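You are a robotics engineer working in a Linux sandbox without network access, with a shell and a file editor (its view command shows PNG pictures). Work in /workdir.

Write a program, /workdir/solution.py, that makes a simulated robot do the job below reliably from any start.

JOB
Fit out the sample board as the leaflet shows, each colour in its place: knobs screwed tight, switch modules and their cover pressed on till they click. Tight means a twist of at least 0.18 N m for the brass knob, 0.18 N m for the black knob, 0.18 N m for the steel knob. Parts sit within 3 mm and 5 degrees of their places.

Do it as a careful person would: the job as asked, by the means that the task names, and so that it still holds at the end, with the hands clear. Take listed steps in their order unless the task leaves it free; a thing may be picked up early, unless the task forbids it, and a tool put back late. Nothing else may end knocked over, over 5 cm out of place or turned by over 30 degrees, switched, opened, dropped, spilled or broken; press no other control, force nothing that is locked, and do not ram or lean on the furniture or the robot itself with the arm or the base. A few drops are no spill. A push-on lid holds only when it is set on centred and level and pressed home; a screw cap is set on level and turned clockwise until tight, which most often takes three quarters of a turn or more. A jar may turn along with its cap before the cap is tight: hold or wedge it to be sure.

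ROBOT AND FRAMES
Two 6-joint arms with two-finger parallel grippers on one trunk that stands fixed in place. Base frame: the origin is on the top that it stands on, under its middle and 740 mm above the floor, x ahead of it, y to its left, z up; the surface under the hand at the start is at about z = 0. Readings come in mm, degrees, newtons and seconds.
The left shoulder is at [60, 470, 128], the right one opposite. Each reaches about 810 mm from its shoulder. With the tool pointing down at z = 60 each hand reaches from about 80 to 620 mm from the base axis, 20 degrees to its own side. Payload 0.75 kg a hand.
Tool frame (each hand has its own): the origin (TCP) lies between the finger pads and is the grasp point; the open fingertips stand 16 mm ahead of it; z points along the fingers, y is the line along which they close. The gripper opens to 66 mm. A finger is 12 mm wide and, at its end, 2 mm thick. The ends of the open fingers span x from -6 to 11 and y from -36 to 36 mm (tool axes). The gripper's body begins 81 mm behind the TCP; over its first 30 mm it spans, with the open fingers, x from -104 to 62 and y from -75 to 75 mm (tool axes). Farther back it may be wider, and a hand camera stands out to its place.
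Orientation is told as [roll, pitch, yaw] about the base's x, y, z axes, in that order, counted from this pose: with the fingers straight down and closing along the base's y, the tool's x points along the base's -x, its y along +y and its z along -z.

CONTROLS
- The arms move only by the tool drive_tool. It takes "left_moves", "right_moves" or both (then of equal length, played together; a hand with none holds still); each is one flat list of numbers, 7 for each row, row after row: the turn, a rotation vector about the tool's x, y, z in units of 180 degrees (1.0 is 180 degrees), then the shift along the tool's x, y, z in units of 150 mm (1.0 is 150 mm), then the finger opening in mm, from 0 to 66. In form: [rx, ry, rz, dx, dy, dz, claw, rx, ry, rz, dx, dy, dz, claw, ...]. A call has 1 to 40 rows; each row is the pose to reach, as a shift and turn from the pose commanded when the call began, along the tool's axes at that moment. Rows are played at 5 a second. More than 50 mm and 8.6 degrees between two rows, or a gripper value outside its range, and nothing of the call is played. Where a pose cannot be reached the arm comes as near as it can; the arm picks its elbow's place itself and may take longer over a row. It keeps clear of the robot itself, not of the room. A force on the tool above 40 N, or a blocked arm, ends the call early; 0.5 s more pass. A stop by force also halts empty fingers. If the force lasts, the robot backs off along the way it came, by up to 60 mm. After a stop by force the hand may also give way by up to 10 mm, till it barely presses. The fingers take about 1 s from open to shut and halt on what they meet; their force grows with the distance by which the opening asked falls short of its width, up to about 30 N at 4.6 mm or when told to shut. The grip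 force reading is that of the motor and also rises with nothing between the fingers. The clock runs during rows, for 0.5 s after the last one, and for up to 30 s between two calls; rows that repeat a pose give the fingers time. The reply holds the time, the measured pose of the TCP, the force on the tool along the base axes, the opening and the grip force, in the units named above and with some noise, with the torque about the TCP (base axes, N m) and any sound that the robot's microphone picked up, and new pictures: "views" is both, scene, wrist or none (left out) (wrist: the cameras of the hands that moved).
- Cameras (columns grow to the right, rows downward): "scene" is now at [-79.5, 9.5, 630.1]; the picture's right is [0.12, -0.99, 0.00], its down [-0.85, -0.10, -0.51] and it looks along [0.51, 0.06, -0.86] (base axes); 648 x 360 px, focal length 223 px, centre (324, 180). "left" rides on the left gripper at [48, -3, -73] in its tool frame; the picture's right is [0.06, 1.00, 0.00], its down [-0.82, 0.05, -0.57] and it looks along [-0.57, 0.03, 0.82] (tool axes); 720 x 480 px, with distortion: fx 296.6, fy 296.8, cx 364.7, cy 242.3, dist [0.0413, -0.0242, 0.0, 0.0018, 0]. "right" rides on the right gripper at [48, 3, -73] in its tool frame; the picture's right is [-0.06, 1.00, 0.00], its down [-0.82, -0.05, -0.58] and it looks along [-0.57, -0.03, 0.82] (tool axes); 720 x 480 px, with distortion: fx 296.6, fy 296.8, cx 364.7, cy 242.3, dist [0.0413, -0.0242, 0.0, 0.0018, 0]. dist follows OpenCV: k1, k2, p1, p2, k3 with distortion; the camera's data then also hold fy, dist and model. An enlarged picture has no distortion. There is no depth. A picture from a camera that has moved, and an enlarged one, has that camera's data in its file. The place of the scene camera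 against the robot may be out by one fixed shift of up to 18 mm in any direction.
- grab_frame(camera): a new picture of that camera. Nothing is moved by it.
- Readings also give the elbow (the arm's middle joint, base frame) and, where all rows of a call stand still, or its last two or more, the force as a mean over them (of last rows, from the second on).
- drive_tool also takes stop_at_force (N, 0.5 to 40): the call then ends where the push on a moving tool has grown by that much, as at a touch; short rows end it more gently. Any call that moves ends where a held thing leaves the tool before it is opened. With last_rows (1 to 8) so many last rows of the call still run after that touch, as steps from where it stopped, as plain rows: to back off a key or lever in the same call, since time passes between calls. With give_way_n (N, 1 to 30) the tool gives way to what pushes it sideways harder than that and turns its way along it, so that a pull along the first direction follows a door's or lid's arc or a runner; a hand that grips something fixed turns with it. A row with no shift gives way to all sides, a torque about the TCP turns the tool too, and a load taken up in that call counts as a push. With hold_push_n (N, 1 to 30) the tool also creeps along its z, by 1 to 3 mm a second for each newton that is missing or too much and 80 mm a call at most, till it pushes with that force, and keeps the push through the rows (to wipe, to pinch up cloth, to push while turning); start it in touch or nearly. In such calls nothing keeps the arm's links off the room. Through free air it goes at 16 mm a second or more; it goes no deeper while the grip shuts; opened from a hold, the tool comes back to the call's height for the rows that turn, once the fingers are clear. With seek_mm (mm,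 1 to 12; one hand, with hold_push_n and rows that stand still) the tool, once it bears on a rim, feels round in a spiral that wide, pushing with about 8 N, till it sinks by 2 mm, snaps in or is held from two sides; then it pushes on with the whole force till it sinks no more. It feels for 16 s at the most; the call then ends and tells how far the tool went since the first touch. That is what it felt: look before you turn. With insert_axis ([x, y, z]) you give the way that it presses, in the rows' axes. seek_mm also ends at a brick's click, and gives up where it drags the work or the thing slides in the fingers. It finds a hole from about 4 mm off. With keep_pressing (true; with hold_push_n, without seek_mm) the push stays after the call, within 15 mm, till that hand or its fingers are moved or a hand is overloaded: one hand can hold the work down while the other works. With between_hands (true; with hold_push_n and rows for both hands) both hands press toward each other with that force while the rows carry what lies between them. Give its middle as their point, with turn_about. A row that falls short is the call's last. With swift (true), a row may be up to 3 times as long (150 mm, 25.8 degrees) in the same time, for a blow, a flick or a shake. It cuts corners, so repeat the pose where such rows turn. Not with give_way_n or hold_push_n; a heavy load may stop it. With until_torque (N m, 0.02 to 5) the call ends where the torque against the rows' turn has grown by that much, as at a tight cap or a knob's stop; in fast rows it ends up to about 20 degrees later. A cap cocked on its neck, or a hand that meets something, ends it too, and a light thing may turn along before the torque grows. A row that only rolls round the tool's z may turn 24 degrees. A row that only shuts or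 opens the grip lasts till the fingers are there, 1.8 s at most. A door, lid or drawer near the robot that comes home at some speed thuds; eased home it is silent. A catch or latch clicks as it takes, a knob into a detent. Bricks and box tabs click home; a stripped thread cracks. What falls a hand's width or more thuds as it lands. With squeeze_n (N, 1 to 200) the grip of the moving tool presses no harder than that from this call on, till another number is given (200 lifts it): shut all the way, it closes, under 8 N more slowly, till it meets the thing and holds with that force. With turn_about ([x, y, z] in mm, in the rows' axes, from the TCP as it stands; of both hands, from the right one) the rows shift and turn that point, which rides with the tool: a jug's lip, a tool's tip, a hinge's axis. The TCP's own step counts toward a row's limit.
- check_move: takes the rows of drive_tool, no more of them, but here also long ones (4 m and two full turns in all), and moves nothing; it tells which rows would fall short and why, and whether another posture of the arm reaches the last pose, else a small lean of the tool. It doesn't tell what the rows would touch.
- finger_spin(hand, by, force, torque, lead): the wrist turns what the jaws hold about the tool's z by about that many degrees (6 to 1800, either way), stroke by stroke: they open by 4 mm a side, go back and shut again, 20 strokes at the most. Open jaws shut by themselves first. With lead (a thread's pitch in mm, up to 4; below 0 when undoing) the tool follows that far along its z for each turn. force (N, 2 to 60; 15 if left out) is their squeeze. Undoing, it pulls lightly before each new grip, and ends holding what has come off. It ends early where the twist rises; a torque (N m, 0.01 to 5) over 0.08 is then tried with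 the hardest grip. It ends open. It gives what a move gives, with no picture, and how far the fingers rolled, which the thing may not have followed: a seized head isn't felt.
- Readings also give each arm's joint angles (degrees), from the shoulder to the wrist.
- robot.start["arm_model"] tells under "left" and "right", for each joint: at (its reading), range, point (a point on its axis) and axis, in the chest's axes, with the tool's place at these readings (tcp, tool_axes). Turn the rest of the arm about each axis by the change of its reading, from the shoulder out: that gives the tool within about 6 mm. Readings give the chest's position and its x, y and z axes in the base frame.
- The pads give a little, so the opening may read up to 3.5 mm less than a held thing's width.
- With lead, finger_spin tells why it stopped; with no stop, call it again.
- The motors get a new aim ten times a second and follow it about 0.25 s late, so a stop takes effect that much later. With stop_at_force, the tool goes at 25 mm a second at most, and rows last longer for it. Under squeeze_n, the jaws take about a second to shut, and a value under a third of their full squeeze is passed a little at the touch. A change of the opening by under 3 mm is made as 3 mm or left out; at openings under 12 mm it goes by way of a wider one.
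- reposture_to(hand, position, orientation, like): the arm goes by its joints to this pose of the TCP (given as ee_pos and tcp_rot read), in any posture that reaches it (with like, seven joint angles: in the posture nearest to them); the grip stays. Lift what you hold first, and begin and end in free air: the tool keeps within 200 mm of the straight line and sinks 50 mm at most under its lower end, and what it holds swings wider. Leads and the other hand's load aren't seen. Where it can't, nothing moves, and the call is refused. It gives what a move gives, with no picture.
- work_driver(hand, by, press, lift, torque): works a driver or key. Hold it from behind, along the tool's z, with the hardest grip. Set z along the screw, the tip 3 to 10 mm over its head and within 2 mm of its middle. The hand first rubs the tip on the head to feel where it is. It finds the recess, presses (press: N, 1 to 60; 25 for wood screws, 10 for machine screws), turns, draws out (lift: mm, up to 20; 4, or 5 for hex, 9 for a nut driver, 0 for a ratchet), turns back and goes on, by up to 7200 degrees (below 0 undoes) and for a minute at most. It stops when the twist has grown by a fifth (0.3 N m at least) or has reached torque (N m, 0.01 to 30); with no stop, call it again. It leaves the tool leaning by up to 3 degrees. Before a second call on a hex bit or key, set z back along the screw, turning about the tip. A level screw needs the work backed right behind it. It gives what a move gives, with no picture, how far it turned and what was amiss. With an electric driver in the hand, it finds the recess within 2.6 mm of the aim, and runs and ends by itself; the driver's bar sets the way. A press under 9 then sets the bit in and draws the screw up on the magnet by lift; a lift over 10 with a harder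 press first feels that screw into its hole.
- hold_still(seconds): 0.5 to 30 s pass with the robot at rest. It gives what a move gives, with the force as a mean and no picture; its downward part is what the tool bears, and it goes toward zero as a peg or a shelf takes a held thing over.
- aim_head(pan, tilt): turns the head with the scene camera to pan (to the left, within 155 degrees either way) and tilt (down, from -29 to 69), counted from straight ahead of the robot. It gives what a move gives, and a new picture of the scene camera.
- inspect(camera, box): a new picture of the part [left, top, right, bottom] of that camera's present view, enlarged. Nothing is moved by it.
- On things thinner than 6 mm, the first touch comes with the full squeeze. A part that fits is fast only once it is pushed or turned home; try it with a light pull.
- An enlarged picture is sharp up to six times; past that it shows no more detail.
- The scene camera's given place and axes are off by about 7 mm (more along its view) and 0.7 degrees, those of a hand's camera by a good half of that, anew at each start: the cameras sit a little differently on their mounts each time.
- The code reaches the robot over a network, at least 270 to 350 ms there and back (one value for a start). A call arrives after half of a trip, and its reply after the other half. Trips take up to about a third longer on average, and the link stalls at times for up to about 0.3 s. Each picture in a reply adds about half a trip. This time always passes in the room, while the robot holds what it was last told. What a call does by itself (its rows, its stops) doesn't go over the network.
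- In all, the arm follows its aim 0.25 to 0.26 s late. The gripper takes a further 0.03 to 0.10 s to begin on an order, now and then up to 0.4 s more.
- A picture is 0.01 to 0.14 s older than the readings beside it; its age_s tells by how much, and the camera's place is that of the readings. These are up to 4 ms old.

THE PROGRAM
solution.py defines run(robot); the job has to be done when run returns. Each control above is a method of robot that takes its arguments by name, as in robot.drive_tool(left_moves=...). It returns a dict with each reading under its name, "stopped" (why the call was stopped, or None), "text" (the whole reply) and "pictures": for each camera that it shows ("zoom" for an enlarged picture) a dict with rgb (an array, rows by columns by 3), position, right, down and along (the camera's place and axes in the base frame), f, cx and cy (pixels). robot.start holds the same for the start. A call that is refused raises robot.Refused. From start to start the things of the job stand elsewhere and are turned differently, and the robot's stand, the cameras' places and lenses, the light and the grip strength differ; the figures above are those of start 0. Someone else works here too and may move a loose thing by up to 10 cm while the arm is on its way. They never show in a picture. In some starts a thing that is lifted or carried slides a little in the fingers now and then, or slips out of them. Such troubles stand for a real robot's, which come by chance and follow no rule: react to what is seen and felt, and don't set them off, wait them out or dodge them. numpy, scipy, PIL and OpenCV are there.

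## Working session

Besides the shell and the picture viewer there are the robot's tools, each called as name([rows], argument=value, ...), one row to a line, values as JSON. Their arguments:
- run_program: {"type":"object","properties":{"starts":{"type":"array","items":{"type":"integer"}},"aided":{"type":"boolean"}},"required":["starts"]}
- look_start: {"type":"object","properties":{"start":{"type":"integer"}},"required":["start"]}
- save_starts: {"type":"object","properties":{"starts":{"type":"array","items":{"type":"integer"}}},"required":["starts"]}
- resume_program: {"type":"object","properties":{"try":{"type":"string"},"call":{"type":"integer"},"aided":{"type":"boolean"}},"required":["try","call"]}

Start 0 reads:
time_s: 0.0
left_ee_pos: [336.7, 107.2, 242.4]
left_tcp_rot: [1.0, 0.7, -0.3]
left_contact_force: [0.2, -0.9, 0.3]
left_ft_torque: [0.04, 0.02, 0.0]
left_gripper_width: 66.0
left_gripper_force: 0.0
left_joint angles: [52.7, 21.8, 0.0, 57.2, 0.0, 102.3, 52.3]
left_elbow: [161.1, 338.3, 385.0]
right_ee_pos: [324.6, -136.6, 217.8]
right_tcp_rot: [-0.9, 0.7, 0.4]
right_contact_force: [-0.7, 0.1, 0.3]
right_ft_torque: [0.0, -0.01, -0.01]
right_gripper_width: 66.0
right_gripper_force: 0.0
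right_joint angles: [51.6, 13.9, 0.0, 73.7, 0.0, 93.6, 51.2]
right_elbow: [141.0, -368.1, 404.8]
chest position: [0.0, 0.0, 128.0]
chest axes: [[1.0, 0.0004, 0.0], [-0.0004, 1.0, 0.0], [0.0, 0.0, 1.0]]
head pan, tilt: [6.8, 59.1]
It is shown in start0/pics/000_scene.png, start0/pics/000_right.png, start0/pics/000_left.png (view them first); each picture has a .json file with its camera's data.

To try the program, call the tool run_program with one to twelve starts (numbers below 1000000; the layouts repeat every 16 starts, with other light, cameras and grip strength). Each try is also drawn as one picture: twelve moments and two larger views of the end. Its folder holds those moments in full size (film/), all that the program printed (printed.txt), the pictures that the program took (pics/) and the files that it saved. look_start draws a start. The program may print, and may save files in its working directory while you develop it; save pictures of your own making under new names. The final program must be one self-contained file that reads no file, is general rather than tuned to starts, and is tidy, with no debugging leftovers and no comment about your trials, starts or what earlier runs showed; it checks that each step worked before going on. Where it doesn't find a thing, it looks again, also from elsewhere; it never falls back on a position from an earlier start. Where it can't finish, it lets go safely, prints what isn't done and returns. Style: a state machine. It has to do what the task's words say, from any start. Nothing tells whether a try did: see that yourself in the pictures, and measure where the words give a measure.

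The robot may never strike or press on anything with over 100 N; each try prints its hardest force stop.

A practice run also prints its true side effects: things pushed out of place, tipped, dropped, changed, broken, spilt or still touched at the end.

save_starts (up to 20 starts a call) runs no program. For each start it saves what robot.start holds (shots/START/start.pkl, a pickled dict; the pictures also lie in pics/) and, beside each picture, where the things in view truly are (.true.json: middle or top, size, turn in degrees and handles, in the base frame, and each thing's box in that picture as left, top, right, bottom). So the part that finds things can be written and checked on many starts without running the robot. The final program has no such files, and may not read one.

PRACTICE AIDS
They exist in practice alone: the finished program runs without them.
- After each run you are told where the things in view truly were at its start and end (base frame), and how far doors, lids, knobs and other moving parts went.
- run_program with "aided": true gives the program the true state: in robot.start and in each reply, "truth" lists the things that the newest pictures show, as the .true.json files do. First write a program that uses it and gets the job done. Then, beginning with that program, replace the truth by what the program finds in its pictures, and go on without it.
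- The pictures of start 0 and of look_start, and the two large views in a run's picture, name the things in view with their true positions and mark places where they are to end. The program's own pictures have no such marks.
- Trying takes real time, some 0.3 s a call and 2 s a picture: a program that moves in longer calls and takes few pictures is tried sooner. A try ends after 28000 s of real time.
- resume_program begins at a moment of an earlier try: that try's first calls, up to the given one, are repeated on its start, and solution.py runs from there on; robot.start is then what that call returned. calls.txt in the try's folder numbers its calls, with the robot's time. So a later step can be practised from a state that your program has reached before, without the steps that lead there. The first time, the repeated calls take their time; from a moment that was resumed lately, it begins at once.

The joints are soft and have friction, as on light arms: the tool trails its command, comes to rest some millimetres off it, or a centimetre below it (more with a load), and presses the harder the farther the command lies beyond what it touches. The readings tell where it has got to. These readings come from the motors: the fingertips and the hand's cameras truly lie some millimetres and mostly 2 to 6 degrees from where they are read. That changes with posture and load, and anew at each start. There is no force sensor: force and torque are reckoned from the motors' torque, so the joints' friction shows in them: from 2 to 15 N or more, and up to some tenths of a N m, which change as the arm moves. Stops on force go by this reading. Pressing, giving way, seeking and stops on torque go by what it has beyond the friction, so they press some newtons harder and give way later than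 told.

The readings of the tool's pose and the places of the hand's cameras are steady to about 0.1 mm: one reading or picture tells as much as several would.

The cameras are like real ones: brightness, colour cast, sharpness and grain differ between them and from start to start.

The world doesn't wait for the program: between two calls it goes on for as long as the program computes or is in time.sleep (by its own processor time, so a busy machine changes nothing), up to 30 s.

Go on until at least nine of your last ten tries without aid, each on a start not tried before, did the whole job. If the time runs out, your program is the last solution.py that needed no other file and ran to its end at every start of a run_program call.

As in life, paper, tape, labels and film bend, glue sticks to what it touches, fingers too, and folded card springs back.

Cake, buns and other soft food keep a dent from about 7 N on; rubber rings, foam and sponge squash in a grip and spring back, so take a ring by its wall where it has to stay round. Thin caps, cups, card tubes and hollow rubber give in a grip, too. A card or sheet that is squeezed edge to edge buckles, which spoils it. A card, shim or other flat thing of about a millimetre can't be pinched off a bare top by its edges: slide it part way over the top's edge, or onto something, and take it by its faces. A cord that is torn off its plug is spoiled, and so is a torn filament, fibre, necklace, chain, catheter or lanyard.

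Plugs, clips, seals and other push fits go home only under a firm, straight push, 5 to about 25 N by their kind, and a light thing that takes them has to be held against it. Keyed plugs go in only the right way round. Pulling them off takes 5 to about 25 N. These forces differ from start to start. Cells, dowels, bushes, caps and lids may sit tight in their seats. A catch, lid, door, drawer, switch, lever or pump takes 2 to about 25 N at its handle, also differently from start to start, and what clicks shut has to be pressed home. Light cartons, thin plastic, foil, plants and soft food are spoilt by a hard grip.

```bash
cd /workdir; ls -laR . | head -50; cat start0/pics/*.json; nproc; free -g; python3 -V; pip list 2>/dev/null
```

```text
.:
total 16
drwxr-xr-x  4 agent agent 4096 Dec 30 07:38 .
drwxr-xr-x 22 root  root  4096 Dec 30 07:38 ..
drwxr-xr-x  2 agent agent 4096 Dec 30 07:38 pics
drwxr-xr-x  3 agent agent 4096 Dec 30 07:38 start0

./pics:
total 8
drwxr-xr-x 2 agent agent 4096 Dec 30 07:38 .
drwxr-xr-x 4 agent agent 4096 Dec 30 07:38 ..

./start0:
total 12
drwxr-xr-x 3 agent agent 4096 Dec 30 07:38 .
drwxr-xr-x 4 agent agent 4096 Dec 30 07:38 ..
drwxr-xr-x 2 agent agent 4096 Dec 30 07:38 pics

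./start0/pics:
total 1364
drwxr-xr-x 2 agent agent   4096 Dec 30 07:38 .
drwxr-xr-x 3 agent agent   4096 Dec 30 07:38 ..
-rw-r--r-- 1 agent agent    268 Jan  1  1970 000_left.json
-rw-r--r-- 1 agent agent 542015 Jan  1  1970 000_left.png
-rw-r--r-- 1 agent agent    272 Jan  1  1970 000_right.json
-rw-r--r-- 1 agent agent 484964 Jan  1  1970 000_right.png
-rw-r--r-- 1 agent agent    191 Jan  1  1970 000_scene.json
-rw-r--r-- 1 agent agent 342815 Jan  1  1970 000_scene.png
{"position": [289.3, 102.9, 316.6], "right": [-0.0528, 0.9985, 0.0187], "down": [0.8244, 0.033, 0.565], "along": [0.5635, 0.0452, -0.8249], "f": 296.6, "cx": 364.7, "cy": 242.3, "fy": 296.8, "dist": [0.0413, -0.0242, 0.0, 0.0018, 0], "model": "radial", "age_s": 0.018}{"position": [278.2, -133.4, 290.6], "right": [0.0549, 0.9983, -0.0164], "down": [0.8237, -0.036, 0.5659], "along": [0.5644, -0.0446, -0.8243], "f": 296.6, "cx": 364.7, "cy": 242.3, "fy": 296.8, "dist": [0.0413, -0.0242, 0.0, 0.0018, 0], "model": "radial", "age_s": 0.034}{"position": [-79.5, 9.5, 630.1], "right": [0.118, -0.993, 0.0], "down": [-0.8525, -0.1013, -0.5129], "along": [0.5093, 0.0605, -0.8585], "f": 222.6, "cx": 324.0, "cy": 180.0, "age_s": 0.038}2
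               total        used        free      shared  buff/cache   available
Mem:               3           0           3           0           0           3
Swap:              0           0           0
Python 3.13.15
```

View /workdir/start0/pics/000_scene.png

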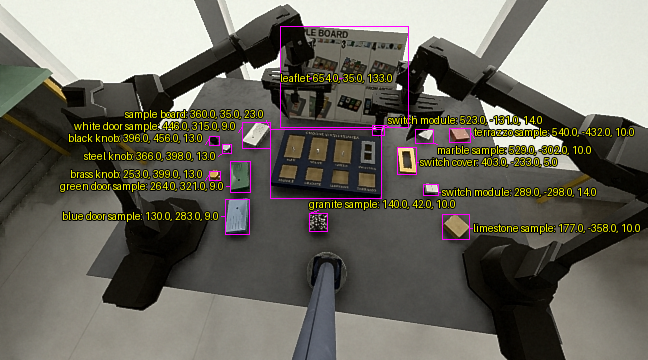

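View /workdir/start0/pics/000_right.png

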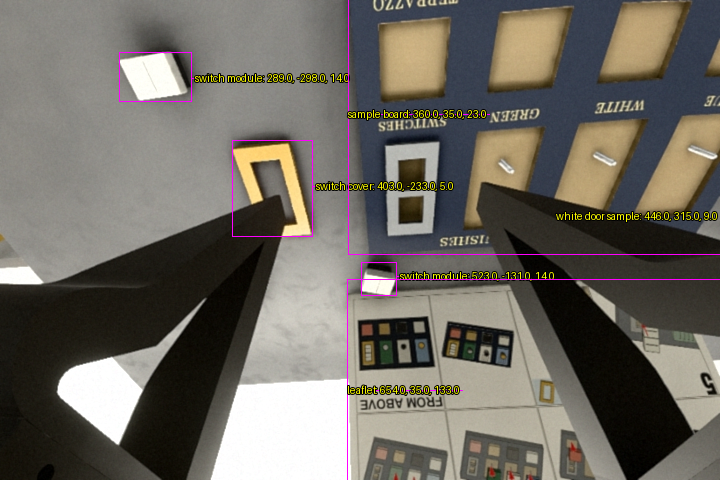

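View /workdir/start0/pics/000_left.png

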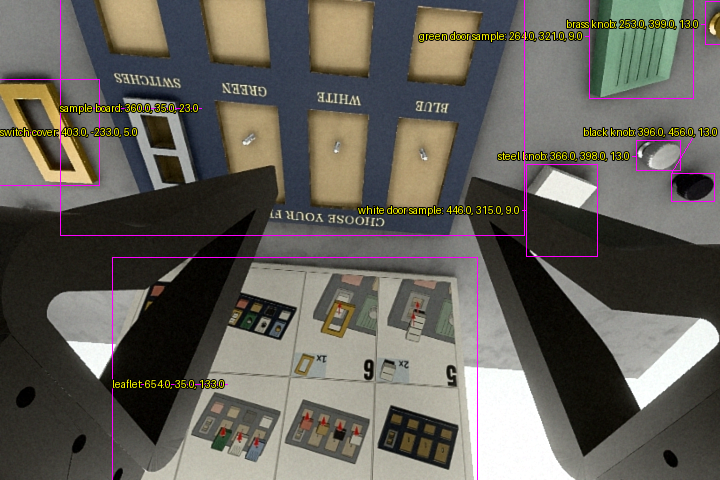

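save_starts(starts=[0,1,2,3,4,5,6,7,8,9,10,11,12,13,14,15])

```text
shots/0: start.pkl, pics/000_scene.true.json, pics/000_right.true.json, pics/000_left.true.json
shots/1: start.pkl, pics/000_scene.true.json, pics/000_right.true.json, pics/000_left.true.json
shots/2: start.pkl, pics/000_scene.true.json, pics/000_right.true.json, pics/000_left.true.json
shots/3: start.pkl, pics/000_scene.true.json, pics/000_right.true.json, pics/000_left.true.json
shots/4: start.pkl, pics/000_scene.true.json, pics/000_right.true.json, pics/000_left.true.json
shots/5: start.pkl, pics/000_scene.true.json, pics/000_right.true.json, pics/000_left.true.json
shots/6: start.pkl, pics/000_scene.true.json, pics/000_right.true.json, pics/000_left.true.json
shots/7: start.pkl, pics/000_scene.true.json, pics/000_right.true.json, pics/000_left.true.json
shots/8: start.pkl, pics/000_scene.true.json, pics/000_right.true.json, pics/000_left.true.json
shots/9: start.pkl, pics/000_scene.true.json, pics/000_right.true.json, pics/000_left.true.json
shots/10: start.pkl, pics/000_scene.true.json, pics/000_right.true.json, pics/000_left.true.json
shots/11: start.pkl, pics/000_scene.true.json, pics/000_right.true.json, pics/000_left.true.json
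shots/12: start.pkl, pics/000_scene.true.json, pics/000_right.true.json, pics/000_left.true.json
shots/13: start.pkl, pics/000_scene.true.json, pics/000_right.true.json, pics/000_left.true.json
shots/14: start.pkl, pics/000_scene.true.json, pics/000_right.true.json, pics/000_left.true.json
shots/15: start.pkl, pics/000_scene.true.json, pics/000_right.true.json, pics/000_left.true.json
```

look_start(start=1)

```text
time_s: 0.0
left_ee_pos: [333.9, 114.5, 251.8]
left_tcp_rot: [1.0, 0.7, -0.3]
left_contact_force: [-1.1, 0.0, 0.6]
left_ft_torque: [0.0, 0.0, -0.01]
left_gripper_width: 66.1
left_gripper_force: 0.0
left_joint angles: [52.4, 20.3, 0.0, 57.6, 0.0, 103.4, 52.0]
left_elbow: [157.1, 342.9, 389.1]
right_ee_pos: [285.2, -209.8, 298.7]
right_tcp_rot: [-0.8, 0.8, 0.2]
right_contact_force: [-0.2, 0.3, -0.3]
right_ft_torque: [0.01, 0.0, 0.0]
right_gripper_width: 66.1
right_gripper_force: 0.1
right_joint angles: [49.1, -0.7, 0.0, 77.3, 0.1, 104.6, 48.9]
right_elbow: [97.0, -428.0, 429.1]
chest position: [0.0, 0.0, 128.1]
chest axes: [[1.0, 0.0004, 0.0], [-0.0004, 1.0, 0.0], [0.0, 0.0, 1.0]]
head pan, tilt: [1.7, 60.3]
pictures: runs/002_start1/pics/000_scene.png, runs/002_start1/pics/000_right.png, runs/002_start1/pics/000_left.png
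```

```bash
cd /workdir; ls shots/0 shots/0/pics; cat shots/0/pics/000_scene.true.json; echo; python3 -c "
import pickle
d=pickle.load(open('shots/0/start.pkl','rb'))
for k,v in d.items():
    if k=='pictures':
        for c,p in v.items(): print(c,{a:(b if a!='rgb' else b.shape) for a,b in p.items()})
    else: print(k,':',v)
"; python3 -c "import cv2,scipy,numpy,PIL;print(cv2.__version__,scipy.__version__,numpy.__version__,PIL.__version__)"; python3 -c "import matplotlib"; python3 -c "import torch"; python3 -c "import sklearn"; which gcc g++
```

```text
shots/0:
pics
start.pkl

shots/0/pics:
000_left.json
000_left.png
000_left.true.json
000_right.json
000_right.png
000_right.true.json
000_scene.json
000_scene.png
000_scene.true.json
{"time_s": 0.0, "things": [{"name": "marble sample", "centre": [529.0, -302.0, 10.0], "size": [50.0, 50.0, 20.0], "yaw": 63.0, "tilt": 0, "foot_top_z": [0.0, 20.0], "box": [415, 129, 433, 143]}, {"name": "granite sample", "centre": [140.0, 42.0, 10.0], "size": [50.0, 50.0, 20.0], "yaw": -173.0, "tilt": 0, "foot_top_z": [0.0, 20.0], "box": [309, 213, 327, 231]}, {"name": "limestone sample", "centre": [177.0, -358.0, 10.0], "size": [50.0, 50.0, 20.0], "yaw": -46.0, "tilt": 0, "foot_top_z": [0.0, 20.0], "box": [442, 214, 469, 239]}, {"name": "terrazzo sample", "centre": [540.0, -432.0, 10.0], "size": [50.0, 50.0, 20.0], "yaw": -75.0, "tilt": 0, "foot_top_z": [0.0, 20.0], "box": [449, 128, 470, 142]}, {"name": "blue door sample", "centre": [130.0, 283.0, 9.0], "size": [56.0, 100.0, 18.0], "yaw": 103.0, "tilt": 0, "foot_top_z": [0.0, 18.0], "box": [225, 199, 249, 234]}, {"name": "white door sample", "centre": [446.0, 315.0, 9.0], "size": [56.0, 100.0, 18.0], "yaw": -105.0, "tilt": 0, "foot_top_z": [0.0, 18.0], "box": [242, 122, 270, 148]}, {"name":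 "green door sample", "centre": [264.0, 321.0, 9.0], "size": [56.0, 100.0, 18.0], "yaw": -69.0, "tilt": 0, "foot_top_z": [0.0, 18.0], "box": [230, 161, 250, 192]}, {"name": "brass knob", "centre": [253.0, 399.0, 13.0], "size": [27.0, 27.0, 26.0], "yaw": -167.0, "tilt": 0, "foot_top_z": [0.0, 26.0], "box": [209, 171, 220, 180]}, {"name": "black knob", "centre": [396.0, 456.0, 13.0], "size": [27.0, 27.0, 26.0], "yaw": 111.0, "tilt": 0, "foot_top_z": [0.0, 26.0], "box": [209, 136, 219, 145]}, {"name": "steel knob", "centre": [366.0, 398.0, 13.0], "size": [27.0, 27.0, 26.0], "yaw": 176.0, "tilt": 0, "foot_top_z": [0.0, 26.0], "box": [222, 144, 231, 153]}, {"name": "switch module", "centre": [289.0, -298.0, 14.0], "size": [28.0, 36.0, 27.0], "yaw": 3.0, "tilt": 0, "foot_top_z": [0.0, 27.0], "box": [423, 184, 438, 195]}, {"name": "switch module", "centre": [523.0, -131.0, 14.0], "size": [28.0, 36.0, 27.0], "yaw": 163.0, "tilt": 0, "foot_top_z": [0.0, 27.0], "box": [372, 125, 384, 135]}, {"name": "switch cover", "centre": [403.0, -233.0, 5.0], "size": [54.0, 102.0, 10.0], "yaw": 92.0, "tilt": 0, "foot_top_z": [0.0, 10.0], "box": [397, 147, 416, 174]}, {"name": "sample board", "centre": [360.0, 35.0, 23.0], "size": [350.0, 230.0, 45.0], "yaw": -90.0, "tilt": 0, "foot_top_z": [0.0, 45.0], "box": [270, 129, 381, 198]}, {"name": "leaflet", "centre": [654.0, 35.0, 133.0], "size": [420.0, 193.0, 265.0], "yaw": -90.0, "tilt": 0, "foot_top_z": [0.0, 265.0], "box": [280, 26, 408, 127]}]}
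stopped : None
text : time_s: 0.0
left_ee_pos: [336.7, 107.2, 242.4]
left_tcp_rot: [1.0, 0.7, -0.3]
left_contact_force: [0.2, -0.9, 0.3]
left_ft_torque: [0.04, 0.02, 0.0]
left_gripper_width: 66.0
left_gripper_force: 0.0
left_joint angles: [52.7, 21.8, 0.0, 57.2, 0.0, 102.3, 52.3]
left_elbow: [161.1, 338.3, 385.0]
right_ee_pos: [324.6, -136.6, 217.8]
right_tcp_rot: [-0.9, 0.7, 0.4]
right_contact_force: [-0.7, 0.1, 0.3]
right_ft_torque: [0.0, -0.01, -0.01]
right_gripper_width: 66.0
right_gripper_force: 0.0
right_joint angles: [51.6, 13.9, 0.0, 73.7, 0.0, 93.6, 51.2]
right_elbow: [141.0, -368.1, 404.8]
chest position: [0.0, 0.0, 128.0]
chest axes: [[1.0, 0.0004, 0.0], [-0.0004, 1.0, 0.0], [0.0, 0.0, 1.0]]
head pan, tilt: [6.8, 59.1]
time_s : 0.0
left_ee_pos : [336.7, 107.2, 242.4]
left_tcp_rot : [1.0, 0.7, -0.3]
left_contact_force : [0.2, -0.9, 0.3]
left_ft_torque : [0.04, 0.02, 0.0]
left_gripper_width : 66.0
left_gripper_force : 0.0
left_joint angles : [52.7, 21.8, 0.0, 57.2, 0.0, 102.3, 52.3]
left_elbow : [161.1, 338.3, 385.0]
right_ee_pos : [324.6, -136.6, 217.8]
right_tcp_rot : [-0.9, 0.7, 0.4]
right_contact_force : [-0.7, 0.1, 0.3]
right_ft_torque : [0.0, -0.01, -0.01]
right_gripper_width : 66.0
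right_gripper_force : 0.0
right_joint angles : [51.6, 13.9, 0.0, 73.7, 0.0, 93.6, 51.2]
right_elbow : [141.0, -368.1, 404.8]
chest position : [0.0, 0.0, 128.0]
chest axes : [[1.0, 0.0004, 0.0], [-0.0004, 1.0, 0.0], [0.0, 0.0, 1.0]]
head pan, tilt : [6.8, 59.1]
scene {'position': array([-79.5,   9.5, 630.1]), 'right': array([ 0.118, -0.993,  0.   ]), 'down': array([-0.8525, -0.1013, -0.5129]), 'along': array([ 0.5093,  0.0605, -0.8585]), 'f': 222.6, 'cx': 324.0, 'cy': 180.0, 'age_s': 0.038, 'rgb': (360, 648, 3)}
right {'position': array([ 278.2, -133.4,  290.6]), 'right': array([ 0.0549,  0.9983, -0.0164]), 'down': array([ 0.8237, -0.036 ,  0.5659]), 'along': array([ 0.5644, -0.0446, -0.8243]), 'f': 296.6, 'cx': 364.7, 'cy': 242.3, 'fy': 296.8, 'dist': array([ 0.0413, -0.0242,  0.    ,  0.0018,  0.    ]), 'model': 'radial', 'age_s': 0.034, 'rgb': (480, 720, 3)}
left {'position': array([289.3, 102.9, 316.6]), 'right': array([-0.0528,  0.9985,  0.0187]), 'down': array([0.8244, 0.033 , 0.565 ]), 'along': array([ 0.5635,  0.0452, -0.8249]), 'f': 296.6, 'cx': 364.7, 'cy': 242.3, 'fy': 296.8, 'dist': array([ 0.0413, -0.0242,  0.    ,  0.0018,  0.    ]), 'model': 'radial', 'age_s': 0.018, 'rgb': (480, 720, 3)}
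arm_model : {'left': {'at': [52.68, 21.77, 0.0, 57.17, -0.01, 102.35, 52.31], 'range': [[-175.0, 175.0], [-104.0, 70.0], [0.0, 0.0], [2.0, 178.0], [-175.0, 175.0], [-105.0, 126.0], [-175.0, 175.0]], 'point': [[60.0, 470.0, -48.0], [60.0, 470.0, 0.0], [60.0, 470.0, 0.0], [161.0, 337.5, 256.5], [280.0, 181.4, 294.9], [339.5, 103.4, 314.1], [338.0, 105.2, 209.4]], 'axis': [[0.0, 0.0, -1.0], [0.7953, 0.6062, 0.0], [0.0, 0.0, 0.0], [0.7953, 0.6062, 0.0], [-0.5949, 0.7805, -0.1919], [0.7953, 0.6062, 0.0001], [0.0135, -0.0179, 0.9997]], 'slides': [False, False, False, False, False, False, False], 'tcp': [336.8, 106.9, 114.4], 'tool_axes': [[-0.9999, 0.0056, 0.0128], [0.0059, 0.9998, 0.0178], [-0.0127, 0.0179, -0.9998]]}, 'right': {'at': [51.57, 13.88, 0.0, 73.71, 0.0, 93.56, 51.18], 'range': [[-175.0, 175.0], [-104.0, 70.0], [0.0, 0.0], [2.0, 178.0], [-175.0, 175.0], [-105.0, 126.0], [-175.0, 175.0]], 'point': [[60.0, -470.0, -48.0], [60.0, -470.0, 0.0], [60.0, -470.0, 0.0], [140.7, -368.3, 277.0], [264.9, -211.8, 285.4], [327.0, -133.5, 289.6], [325.7, -135.2, 184.8]], 'axis': [[0.0, 0.0, 1.0], [-0.7833, 0.6216, 0.0], [0.0, 0.0, 0.0], [-0.7833, 0.6216, 0.0], [0.6211, 0.7826, 0.0419], [-0.7833, 0.6216, -0.0001], [-0.0125, -0.0159, -0.9998]], 'slides': [False, False, False, False, False, False, False], 'tcp': [324.6, -136.7, 89.8], 'tool_axes': [[-0.9999, -0.0059, 0.0118], [-0.006, 0.9999, -0.0158], [-0.0117, -0.0159, -0.9998]]}}
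4.12.0 1.16.1 2.3.5 12.3.0Traceback (most recent call last):
  File "<string>", line 1, in <module>
    import matplotlib
ModuleNotFoundError: No module named 'matplotlib'
Traceback (most recent call last):
  File "<string>", line 1, in <module>
    import torch
ModuleNotFoundError: No module named 'torch'
Traceback (most recent call last):
  File "<string>", line 1, in <module>
    import sklearn
ModuleNotFoundError: No module named 'sklearn'
which: no gcc in (/usr/local/sbin:/usr/local/bin:/usr/sbin:/usr/bin:/sbin:/bin)
which: no g++ in (/usr/local/sbin:/usr/local/bin:/usr/sbin:/usr/bin:/sbin:/bin)
```

View /workdir/runs/002_start1/pics/000_scene.png

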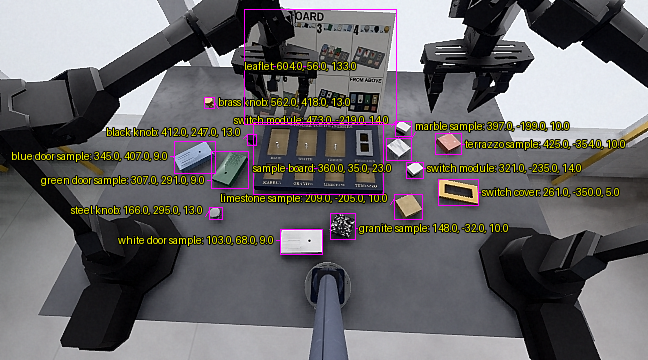

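```bash
cd /workdir; python3 -c "
import json
for s in range(16):
    d=json.load(open(f'shots/{s}/pics/000_scene.true.json'))
    print(s, len(d['things']), '; '.join(f\"{t['name'].replace(' sample','')} {int(t['centre'][0])},{int(t['centre'][1])},{int(t['yaw'])}\"+('' if t['tilt']==0 else ' TILT') for t in d['things']))
print(set((t['name'],tuple(t['size'])) for s in range(16) for t in json.load(open(f'shots/{s}/pics/000_scene.true.json'))['things']))
"
python3 -c "
import pickle,numpy as np
from PIL import Image
ims=[pickle.load(open(f'shots/{s}/start.pkl','rb'))['pictures']['scene']['rgb'] for s in range(16)]
for k in range(2):
    a=ims[8*k:8*k+8]
    Image.fromarray(np.vstack([np.hstack(a[i:i+2]) for i in range(0,8,2)])).save(f'/tmp/m{k}.png')
for s in range(16):
    d=pickle.load(open(f'shots/{s}/start.pkl','rb'))
    print(s,d['left_ee_pos'],d['right_ee_pos'],d['pictures']['scene']['position'],d['pictures']['scene']['f'],d['pictures']['left']['f'],d['pictures']['left']['dist'],d['pictures']['right']['f'], d['text'].split('\n')[-1])
"
```

```text
0 15 marble 529,-302,63; granite 140,42,-173; limestone 177,-358,-46; terrazzo 540,-432,-75; blue door 130,283,103; white door 446,315,-105; green door 264,321,-69; brass knob 253,399,-167; black knob 396,456,111; steel knob 366,398,176; switch module 289,-298,3; switch module 523,-131,163; switch cover 403,-233,92; sample board 360,35,-90; leaflet 654,35,-90
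1 15 marble 397,-199,-50; granite 148,-32,162; limestone 209,-205,-153; terrazzo 425,-354,-59; blue door 345,407,38; white door 103,68,3; green door 307,291,-109; brass knob 562,418,-32; black knob 412,247,76; steel knob 166,295,-97; switch module 473,-219,143; switch module 321,-235,-145; switch cover 261,-350,169; sample board 360,35,-90; leaflet 604,56,-92
2 15 marble 352,-368,107; granite 42,-97,146; limestone 54,-185,32; terrazzo 259,-484,23; blue door 83,296,5; white door 325,196,-96; green door 211,392,-82; brass knob 425,242,164; black knob 105,196,-109; steel knob 420,99,176; switch module 412,-172,-105; switch module 517,-477,-130; switch cover 460,-360,87; sample board 260,-65,-90; leaflet 554,-65,-90
3 15 marble 460,-344,71; granite 235,-469,-176; limestone 122,-330,-174; terrazzo 322,-429,47; blue door 50,146,24; white door 437,244,-90; green door 374,375,-48; brass knob 215,274,-17; black knob 159,215,-48; steel knob 414,141,-86; switch module 296,-357,72; switch module 39,-228,-30; switch cover 416,-148,-179; sample board 260,-65,-90; leaflet 554,-65,-90
4 15 marble 348,-282,-9; granite 500,-295,-111; limestone 356,-370,81; terrazzo 128,-229,102; blue door 131,160,173; white door 393,234,-87; green door 362,439,-138; brass knob 534,320,-5; black knob 172,268,-110; steel knob 533,276,-2; switch module 412,-231,80; switch module 268,-335,6; switch cover 222,-495,147; sample board 310,-15,-90; leaflet 587,1,-90
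5 15 marble 547,-396,-73; granite 443,-214,-103; limestone 118,-192,121; terrazzo 287,-231,-75; blue door 142,321,-165; white door 421,323,-85; green door 270,284,-89; brass knob 519,326,-149; black knob 297,382,-115; steel knob 555,413,105; switch module 343,-420,33; switch module 215,-295,-156; switch cover 586,-243,-158; sample board 360,35,-90; leaflet 624,55,-96
6 15 marble 141,-145,8; granite 287,-210,6; limestone 602,-277,165; terrazzo 374,-329,92; blue door 376,304,62; white door 566,301,160; green door 58,247,138; brass knob 370,441,2; black knob 468,333,-94; steel knob 275,372,-147; switch module 547,-372,-12; switch module 506,-316,-178; switch cover 159,-252,113; sample board 360,35,-90; leaflet 610,8,-84
7 15 marble 216,-418,6; granite 376,-322,-40; limestone 168,-80,-165; terrazzo 190,-235,7; blue door 233,244,-169; white door 436,210,-163; green door 517,378,-67; brass knob 319,287,69; black knob 537,274,-89; steel knob 251,365,-124; switch module 105,-322,142; switch module 344,-425,-147; switch cover 524,-367,121; sample board 360,-65,-90; leaflet 601,-63,-92
8 15 marble 582,-359,-117; granite 168,-304,58; limestone 338,-261,42; terrazzo 365,-478,177; blue door 240,247,56; white door 365,285,-86; green door 359,444,175; brass knob 313,352,51; black knob 466,298,-69; steel knob 186,354,-21; switch module 425,-237,-22; switch module 459,-171,0; switch cover 230,-419,-88; sample board 310,-15,-90; leaflet 600,2,-90
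9 15 marble 159,-28,-58; granite 72,-285,40; limestone 486,-342,95; terrazzo 464,-491,-28; blue door 302,275,14; white door 520,270,111; green door 482,424,144; brass knob 394,397,-37; black knob 532,185,166; steel knob 201,59,89; switch module 225,-444,-130; switch module 576,-357,-51; switch cover 181,-293,168; sample board 360,-15,-90; leaflet 636,-61,-91
10 15 marble 491,-463,14; granite 352,-334,-143; limestone 134,-167,-162; terrazzo 137,-278,-73; blue door 416,421,117; white door 377,287,15; green door 79,197,-94; brass knob 231,349,-119; black knob 274,245,149; steel knob 266,472,90; switch module 277,-318,73; switch module 257,-379,-116; switch cover 467,-316,-58; sample board 310,-15,-90; leaflet 565,-19,-96
11 15 marble 357,-321,-17; granite 82,-307,155; limestone 268,-441,119; terrazzo 183,-268,-73; blue door 216,301,-155; white door 376,236,-109; green door 134,139,-141; brass knob 280,389,177; black knob 237,173,78; steel knob 510,274,-160; switch module 255,-338,174; switch module 539,-408,-50; switch cover 648,-450,-81; sample board 360,-65,-90; leaflet 632,-88,-95
12 15 marble 470,-456,-66; granite 474,-369,89; limestone 285,-376,-106; terrazzo 315,-230,-98; blue door 394,288,69; white door 433,446,174; green door 133,75,-20; brass knob 163,347,-99; black knob 279,387,-15; steel knob 597,361,-58; switch module 187,-102,-68; switch module 655,-276,-163; switch cover 433,-239,-170; sample board 360,35,-90; leaflet 633,1,-85
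13 15 marble 421,-342,91; granite 155,-23,96; limestone 445,-423,-70; terrazzo 134,-123,-168; blue door 217,382,-75; white door 421,315,-21; green door 303,278,-103; brass knob 353,434,-121; black knob 540,273,-109; steel knob 649,275,5; switch module 200,-103,-20; switch module 210,-220,69; switch cover 402,-228,-52; sample board 360,35,-90; leaflet 622,-28,-84
14 14 marble 392,-375,44; granite 141,-100,-48; limestone 203,-319,122; terrazzo 503,-523,-62; blue door 159,250,35; white door 456,191,-32; green door 128,11,-146; brass knob 323,243,95; black knob 408,301,-130; steel knob 257,303,-177; switch module 297,-538,128; switch module 425,-456,-78; switch cover 536,-315,176; sample board 360,-65,-90
15 15 marble 273,-434,46; granite 143,-307,71; limestone 267,-230,137; terrazzo 274,-321,-171; blue door 266,405,-38; white door 510,314,107; green door 196,289,-88; brass knob 108,248,43; black knob 424,34,5; steel knob 302,251,179; switch module -6,-310,-127; switch module 416,-59,72; switch cover 417,-364,-129; sample board 260,35,-90; leaflet 554,35,-90
{('steel knob', (27.0, 27.0, 26.0)), ('switch module', (28.0, 36.0, 27.0)), ('blue door sample', (56.0, 100.0, 18.0)), ('black knob', (27.0, 27.0, 26.0)), ('leaflet', (420.0, 193.0, 265.0)), ('brass knob', (27.0, 27.0, 26.0)), ('terrazzo sample', (50.0, 50.0, 20.0)), ('marble sample', (50.0, 50.0, 20.0)), ('limestone sample', (50.0, 50.0, 20.0)), ('white door sample', (56.0, 100.0, 18.0)), ('green door sample', (56.0, 100.0, 18.0)), ('sample board', (350.0, 230.0, 45.0)), ('granite sample', (50.0, 50.0, 20.0)), ('switch cover', (54.0, 102.0, 10.0))}
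0 [336.7, 107.2, 242.4] [324.6, -136.6, 217.8] [-79.5   9.5 630.1] 222.6 296.6 [ 0.0413 -0.0242  0.      0.0018  0.    ] 296.6 head pan, tilt: [6.8, 59.1]
1 [333.9, 114.5, 251.8] [285.2, -209.8, 298.7] [-80.8   2.4 628.4] 253.7 296.6 [ 0.0413 -0.0242  0.      0.0018  0.    ] 296.6 head pan, tilt: [1.7, 60.3]
2 [287.4, 15.5, 216.1] [373.2, -453.8, 292.6] [-84.  -17.3 627.3] 244.3 296.6 [ 0.0413 -0.0242  0.      0.0018  0.    ] 296.6 head pan, tilt: [-12.8, 61.2]
3 [345.9, 66.3, 216.1] [392.7, -265.2, 218.6] [-88.   -8.7 622.9] 261.1 296.6 [ 0.0413 -0.0242  0.      0.0018  0.    ] 296.6 head pan, tilt: [-6.9, 64.5]
4 [342.4, 81.9, 216.6] [374.1, -289.8, 219.0] [-71.  -16.4 639.9] 229.7 296.6 [ 0.0413 -0.0242  0.      0.0018  0.    ] 296.6 head pan, tilt: [-10.5, 52.6]
5 [326.1, 134.6, 217.7] [326.0, -132.0, 217.4] [-80.7 -13.  629.5] 284.1 296.6 [ 0.0413 -0.0242  0.      0.0018  0.    ] 296.6 head pan, tilt: [-9.3, 59.6]
6 [336.5, 106.4, 253.2] [365.6, -200.2, 218.2] [-77.2 -12.5 632.8] 238.5 296.6 [ 0.0413 -0.0242  0.      0.0018  0.    ] 296.6 head pan, tilt: [-8.6, 57.3]
7 [347.0, 62.3, 216.5] [368.4, -195.0, 218.3] [-90.2  14.  621.9] 222.8 296.6 [ 0.0413 -0.0242  0.      0.0018  0.    ] 296.6 head pan, tilt: [11.4, 65.3]
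8 [348.1, 53.7, 216.1] [300.1, -185.8, 264.5] [-64.7  -1.6 646.1] 241.9 296.6 [ 0.0413 -0.0242  0.      0.0018  0.    ] 296.6 head pan, tilt: [-0.9, 48.8]
9 [345.6, 69.0, 216.0] [334.2, -251.8, 275.7] [-74.8  -7.3 634.5] 296.1 296.6 [ 0.0413 -0.0242  0.      0.0018  0.    ] 296.6 head pan, tilt: [-4.9, 56.1]
10 [349.0, 51.0, 216.5] [330.4, -256.5, 276.0] [-81.   14.5 629.5] 258.4 296.6 [ 0.0413 -0.0242  0.      0.0018  0.    ] 296.6 head pan, tilt: [10.4, 59.6]
11 [286.7, 14.0, 216.2] [341.2, -284.4, 277.7] [-82.6 -20.2 629.2] 236.6 296.6 [ 0.0413 -0.0242  0.      0.0018  0.    ] 296.6 head pan, tilt: [-14.7, 59.8]
12 [337.1, 104.4, 217.0] [292.3, -198.9, 272.0] [-73.6  -0.8 635.5] 218.1 296.6 [ 0.0413 -0.0242  0.      0.0018  0.    ] 296.6 head pan, tilt: [-0.5, 55.5]
13 [339.5, 98.5, 239.4] [327.9, -128.6, 217.6] [-76.7   5.4 632.5] 240.4 296.6 [ 0.0413 -0.0242  0.      0.0018  0.    ] 296.6 head pan, tilt: [3.7, 57.5]
14 [394.7, 468.6, 202.1] [289.9, -302.2, 337.3] [-78.7 -22.2 633.3] 246.3 296.6 [ 0.0413 -0.0242  0.      0.0018  0.    ] 296.6 head pan, tilt: [-15.2, 56.9]
15 [286.9, 8.5, 215.7] [334.6, -323.4, 295.7] [-94.5   7.5 618.2] 239.3 296.6 [ 0.0413 -0.0242  0.      0.0018  0.    ] 296.6 head pan, tilt: [6.6, 68.4]
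```

View /tmp/m0.png

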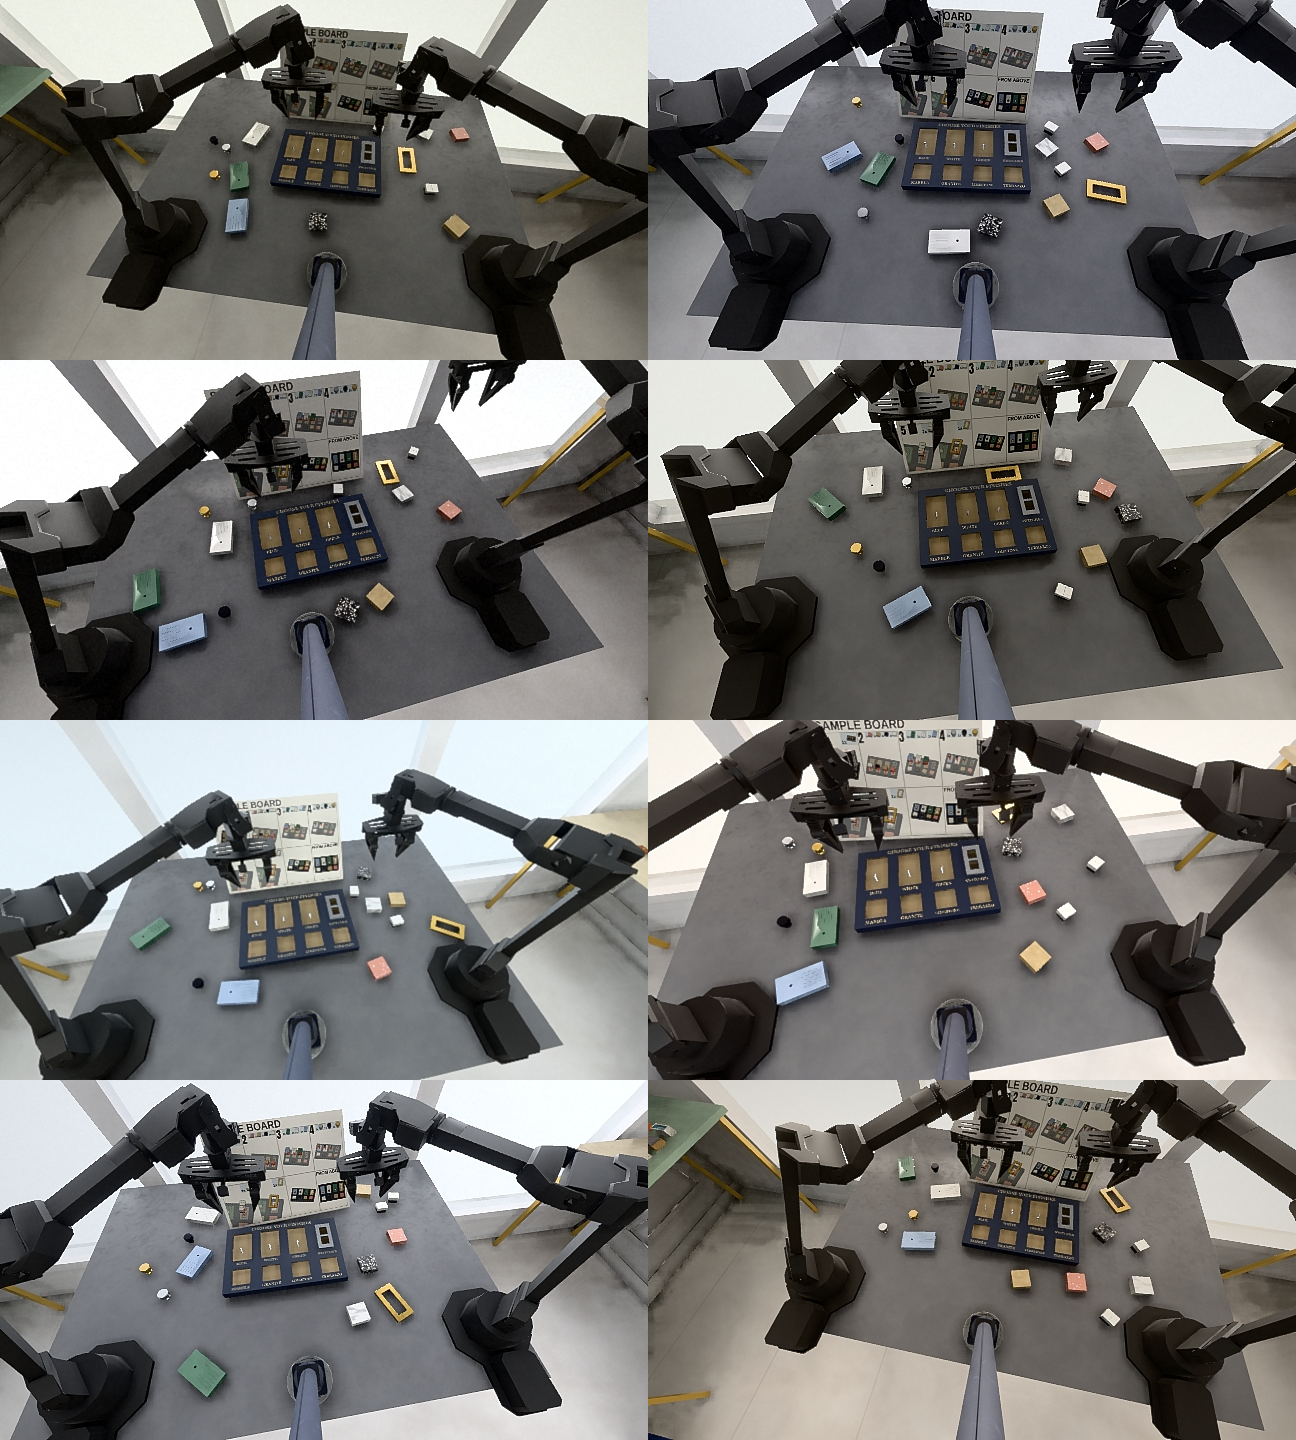

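View /tmp/m1.png

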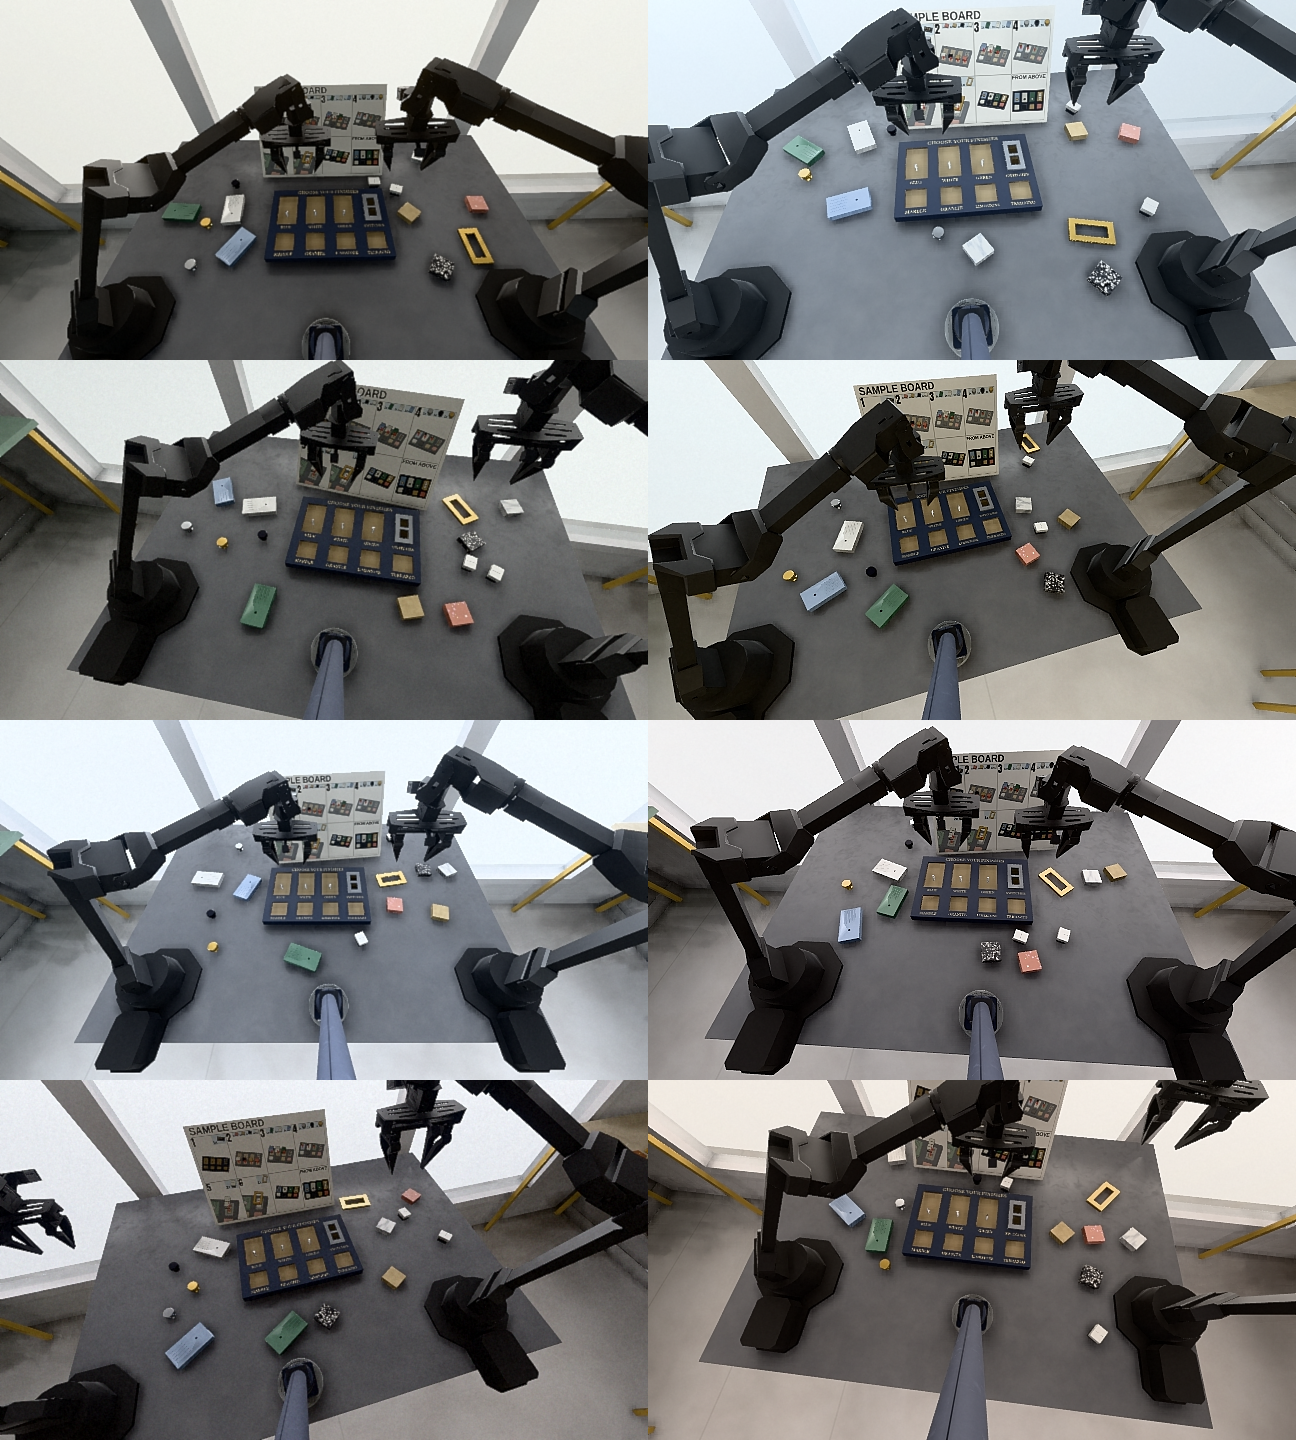

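```bash
cd /workdir; cat > solution.py <<'EOF'
import numpy as np, pickle, json
from PIL import Image
def save(p,name):
    Image.fromarray(p['rgb']).save(name+'.png')
def run(robot):
    s=robot.start
    print(s.keys())
    print(json.dumps(s.get('truth'),indent=0)[:6000])
    r=robot.reposture_to(hand='left',position=[330,400,280],orientation=[0,0,0])
    print(r['text'])
    r=robot.reposture_to(hand='right',position=[330,-400,280],orientation=[0,0,0])
    print(r['text'])
    r=robot.aim_head(pan=0,tilt=50)
    print(r['text'])
    p=r['pictures']['scene']
    def proj(X):
        d=np.array(X)-p['position']; z=d@p['along']
        return p['cx']+p['f']*(d@p['right'])/z, p['cy']+p['f']*(d@p['down'])/z
    T={t['name']:t for t in (s['truth']['things'] if isinstance(s['truth'],dict) else s['truth'])}
    for n in ['leaflet','sample board']:
        c=T[n]['centre']; u,v=proj(c)
        r=robot.inspect(camera='scene',box=[int(u-75),int(v-55),int(u+75),int(v+55)])
        print(r['text'], {k:(v if k!='rgb' else v.shape) for k,v in r['pictures']['zoom'].items()})
    u,v=proj(T['leaflet']['centre'])
    for du in (-35,35):
        for dv in (-25,25):
            r=robot.inspect(camera='scene',box=[int(u+du-40),int(v+dv-27),int(u+du+40),int(v+dv+27)])
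EOF
```

```text
(no output)
```

run_program(starts=[0], aided=true)

```text
start 0: the program ran to its end; ended at 8 s after 9 calls; force stops 0; side effects: none; picture: runs/003_start0/film.png
truly, at the start (base frame, mm): marble sample middle [529.0, -302.0, 10.0], turned 63.0 degrees; granite sample middle [140.0, 42.0, 10.0], turned -173.0 degrees; limestone sample middle [177.0, -358.0, 10.0], turned -46.0 degrees; terrazzo sample middle [540.0, -432.0, 10.0], turned -75.0 degrees; blue door sample middle [130.0, 283.0, 9.0], turned 103.0 degrees; white door sample middle [446.0, 315.0, 9.0], turned -105.0 degrees; green door sample middle [264.0, 321.0, 9.0], turned -69.0 degrees; brass knob middle [253.0, 399.0, 13.0], turned -167.0 degrees; black knob middle [396.0, 456.0, 13.0], turned 111.0 degrees; steel knob middle [366.0, 398.0, 13.0], turned 176.0 degrees; switch module middle [289.0, -298.0, 14.0], turned 3.0 degrees; switch module middle [523.0, -131.0, 14.0], turned 163.0 degrees; switch cover middle [403.0, -233.0, 5.0], turned 92.0 degrees; sample board middle [360.0, 35.0, 23.0], turned -90.0 degrees; leaflet middle [654.0, 35.0, 133.0], turned -90.0 degrees
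truly, at the end (base frame, mm): marble sample middle [529.0, -302.0, 10.0], turned 63.0 degrees; granite sample middle [140.0, 42.0, 10.0], turned -173.0 degrees; limestone sample middle [177.0, -358.0, 10.0], turned -46.0 degrees; terrazzo sample middle [540.0, -432.0, 10.0], turned -75.0 degrees; blue door sample middle [130.0, 283.0, 9.0], turned 103.0 degrees; white door sample middle [446.0, 315.0, 9.0], turned -105.0 degrees; green door sample middle [264.0, 321.0, 9.0], turned -69.0 degrees; brass knob middle [253.0, 399.0, 13.0], turned -167.0 degrees; black knob middle [396.0, 456.0, 13.0], turned 111.0 degrees; steel knob middle [366.0, 398.0, 13.0], turned 176.0 degrees; switch module middle [289.0, -298.0, 14.0], turned 3.0 degrees; switch module middle [523.0, -131.0, 14.0], turned 163.0 degrees; switch cover middle [403.0, -233.0, 5.0], turned 92.0 degrees
7, -13.4, 0.0, 95.5, 0.1, 99.1, 14.5]
left_elbow: [48.9, 472.9, 434.1]
right_ee_pos: [324.5, -136.6, 217.9]
right_tcp_rot: [-0.9, 0.7, 0.3]
right_contact_force: [-0.1, 0.0, -0.4]
right_ft_torque: [-0.02, 0.01, -0.02]
right_gripper_width: 66.0
right_gripper_force: 0.0
right_joint angles: [51.6, 13.9, 0.0, 73.7, 0.0, 93.6, 51.2]
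right_elbow: [141.0, -368.1, 404.8]
chest position: [0.0, 0.0, 128.0]
chest axes: [[1.0, 0.0001, 0.0], [-0.0001, 1.0, 0.0], [0.0, 0.0, 1.0]]
head pan, tilt: [6.8, 59.1]
time_s: 3.5
left_ee_pos: [331.4, 398.6, 274.6]
left_tcp_rot: [0.2, 1.2, -0.1]
left_contact_force: [2.6, -0.7, 0.3]
left_ft_torque: [0.04, 0.01, 0.0]
left_gripper_width: 66.0
left_gripper_force: 0.1
left_joint angles: [14.6, -13.6, 0.0, 95.8, 0.1, 99.0, 14.5]
left_elbow: [48.0, 473.0, 434.0]
right_ee_pos: [332.5, -398.1, 275.0]
right_tcp_rot: [-0.2, 0.9, 0.0]
right_contact_force: [1.0, 1.2, -0.2]
right_ft_torque: [0.01, -0.05, 0.0]
right_gripper_width: 66.0
right_gripper_force: 0.0
right_joint angles: [14.8, -13.5, 0.0, 95.6, 0.0, 98.9, 14.7]
right_elbow: [48.0, -473.1, 433.9]
chest position: [0.0, 0.0, 128.0]
chest axes: [[1.0, -0.0001, 0.0], [0.0001, 1.0, 0.0], [0.0, 0.0, 1.0]]
head pan, tilt: [6.8, 59.1]
time_s: 4.9
left_ee_pos: [331.3, 398.7, 274.5]
left_tcp_rot: [0.2, 1.2, -0.1]
left_contact_force: [1.5, -0.1, 1.4]
left_ft_torque: [0.03, 0.05, 0.03]
left_gripper_width: 66.0
left_gripper_force: 0.0
left_joint angles: [14.6, -13.6, 0.0, 95.8, 0.1, 99.0, 14.5]
left_elbow: [48.0, 473.0, 434.0]
right_ee_pos: [332.2, -398.3, 274.6]
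right_tcp_rot: [-0.3, 1.0, 0.1]
right_contact_force: [0.9, 1.7, 1.1]
right_ft_torque: [-0.01, -0.02, -0.03]
right_gripper_width: 66.0
right_gripper_force: 0.0
right_joint angles: [14.8, -13.5, 0.0, 95.7, 0.0, 98.9, 14.7]
right_elbow: [48.0, -473.1, 433.9]
chest position: [0.0, 0.0, 128.0]
chest axes: [[1.0, 0.0, 0.0], [0.0, 1.0, 0.0], [0.0, 0.0, 1.0]]
head pan, tilt: [0.0, 49.9]
3.27 times; it has an f, cx and cy of its own {'position': array([-66.1,  -0. , 644.2]), 'right': array([ 0., -1.,  0.]), 'down': array([-0.7652,  0.    , -0.6438]), 'along': array([ 0.6438,  0.    , -0.7652]), 'f': 728.6, 'cx': 356.7, 'cy': 369.8, 'age_s': 0.023, 'rgb': (360, 648, 3)}
3.27 times; it has an f, cx and cy of its own {'position': array([-66.1,  -0. , 644.2]), 'right': array([ 0., -1.,  0.]), 'down': array([-0.7652,  0.    , -0.6438]), 'along': array([ 0.6438,  0.    , -0.7652]), 'f': 728.6, 'cx': 360.0, 'cy': 111.3, 'age_s': 0.041, 'rgb': (360, 648, 3)}
```

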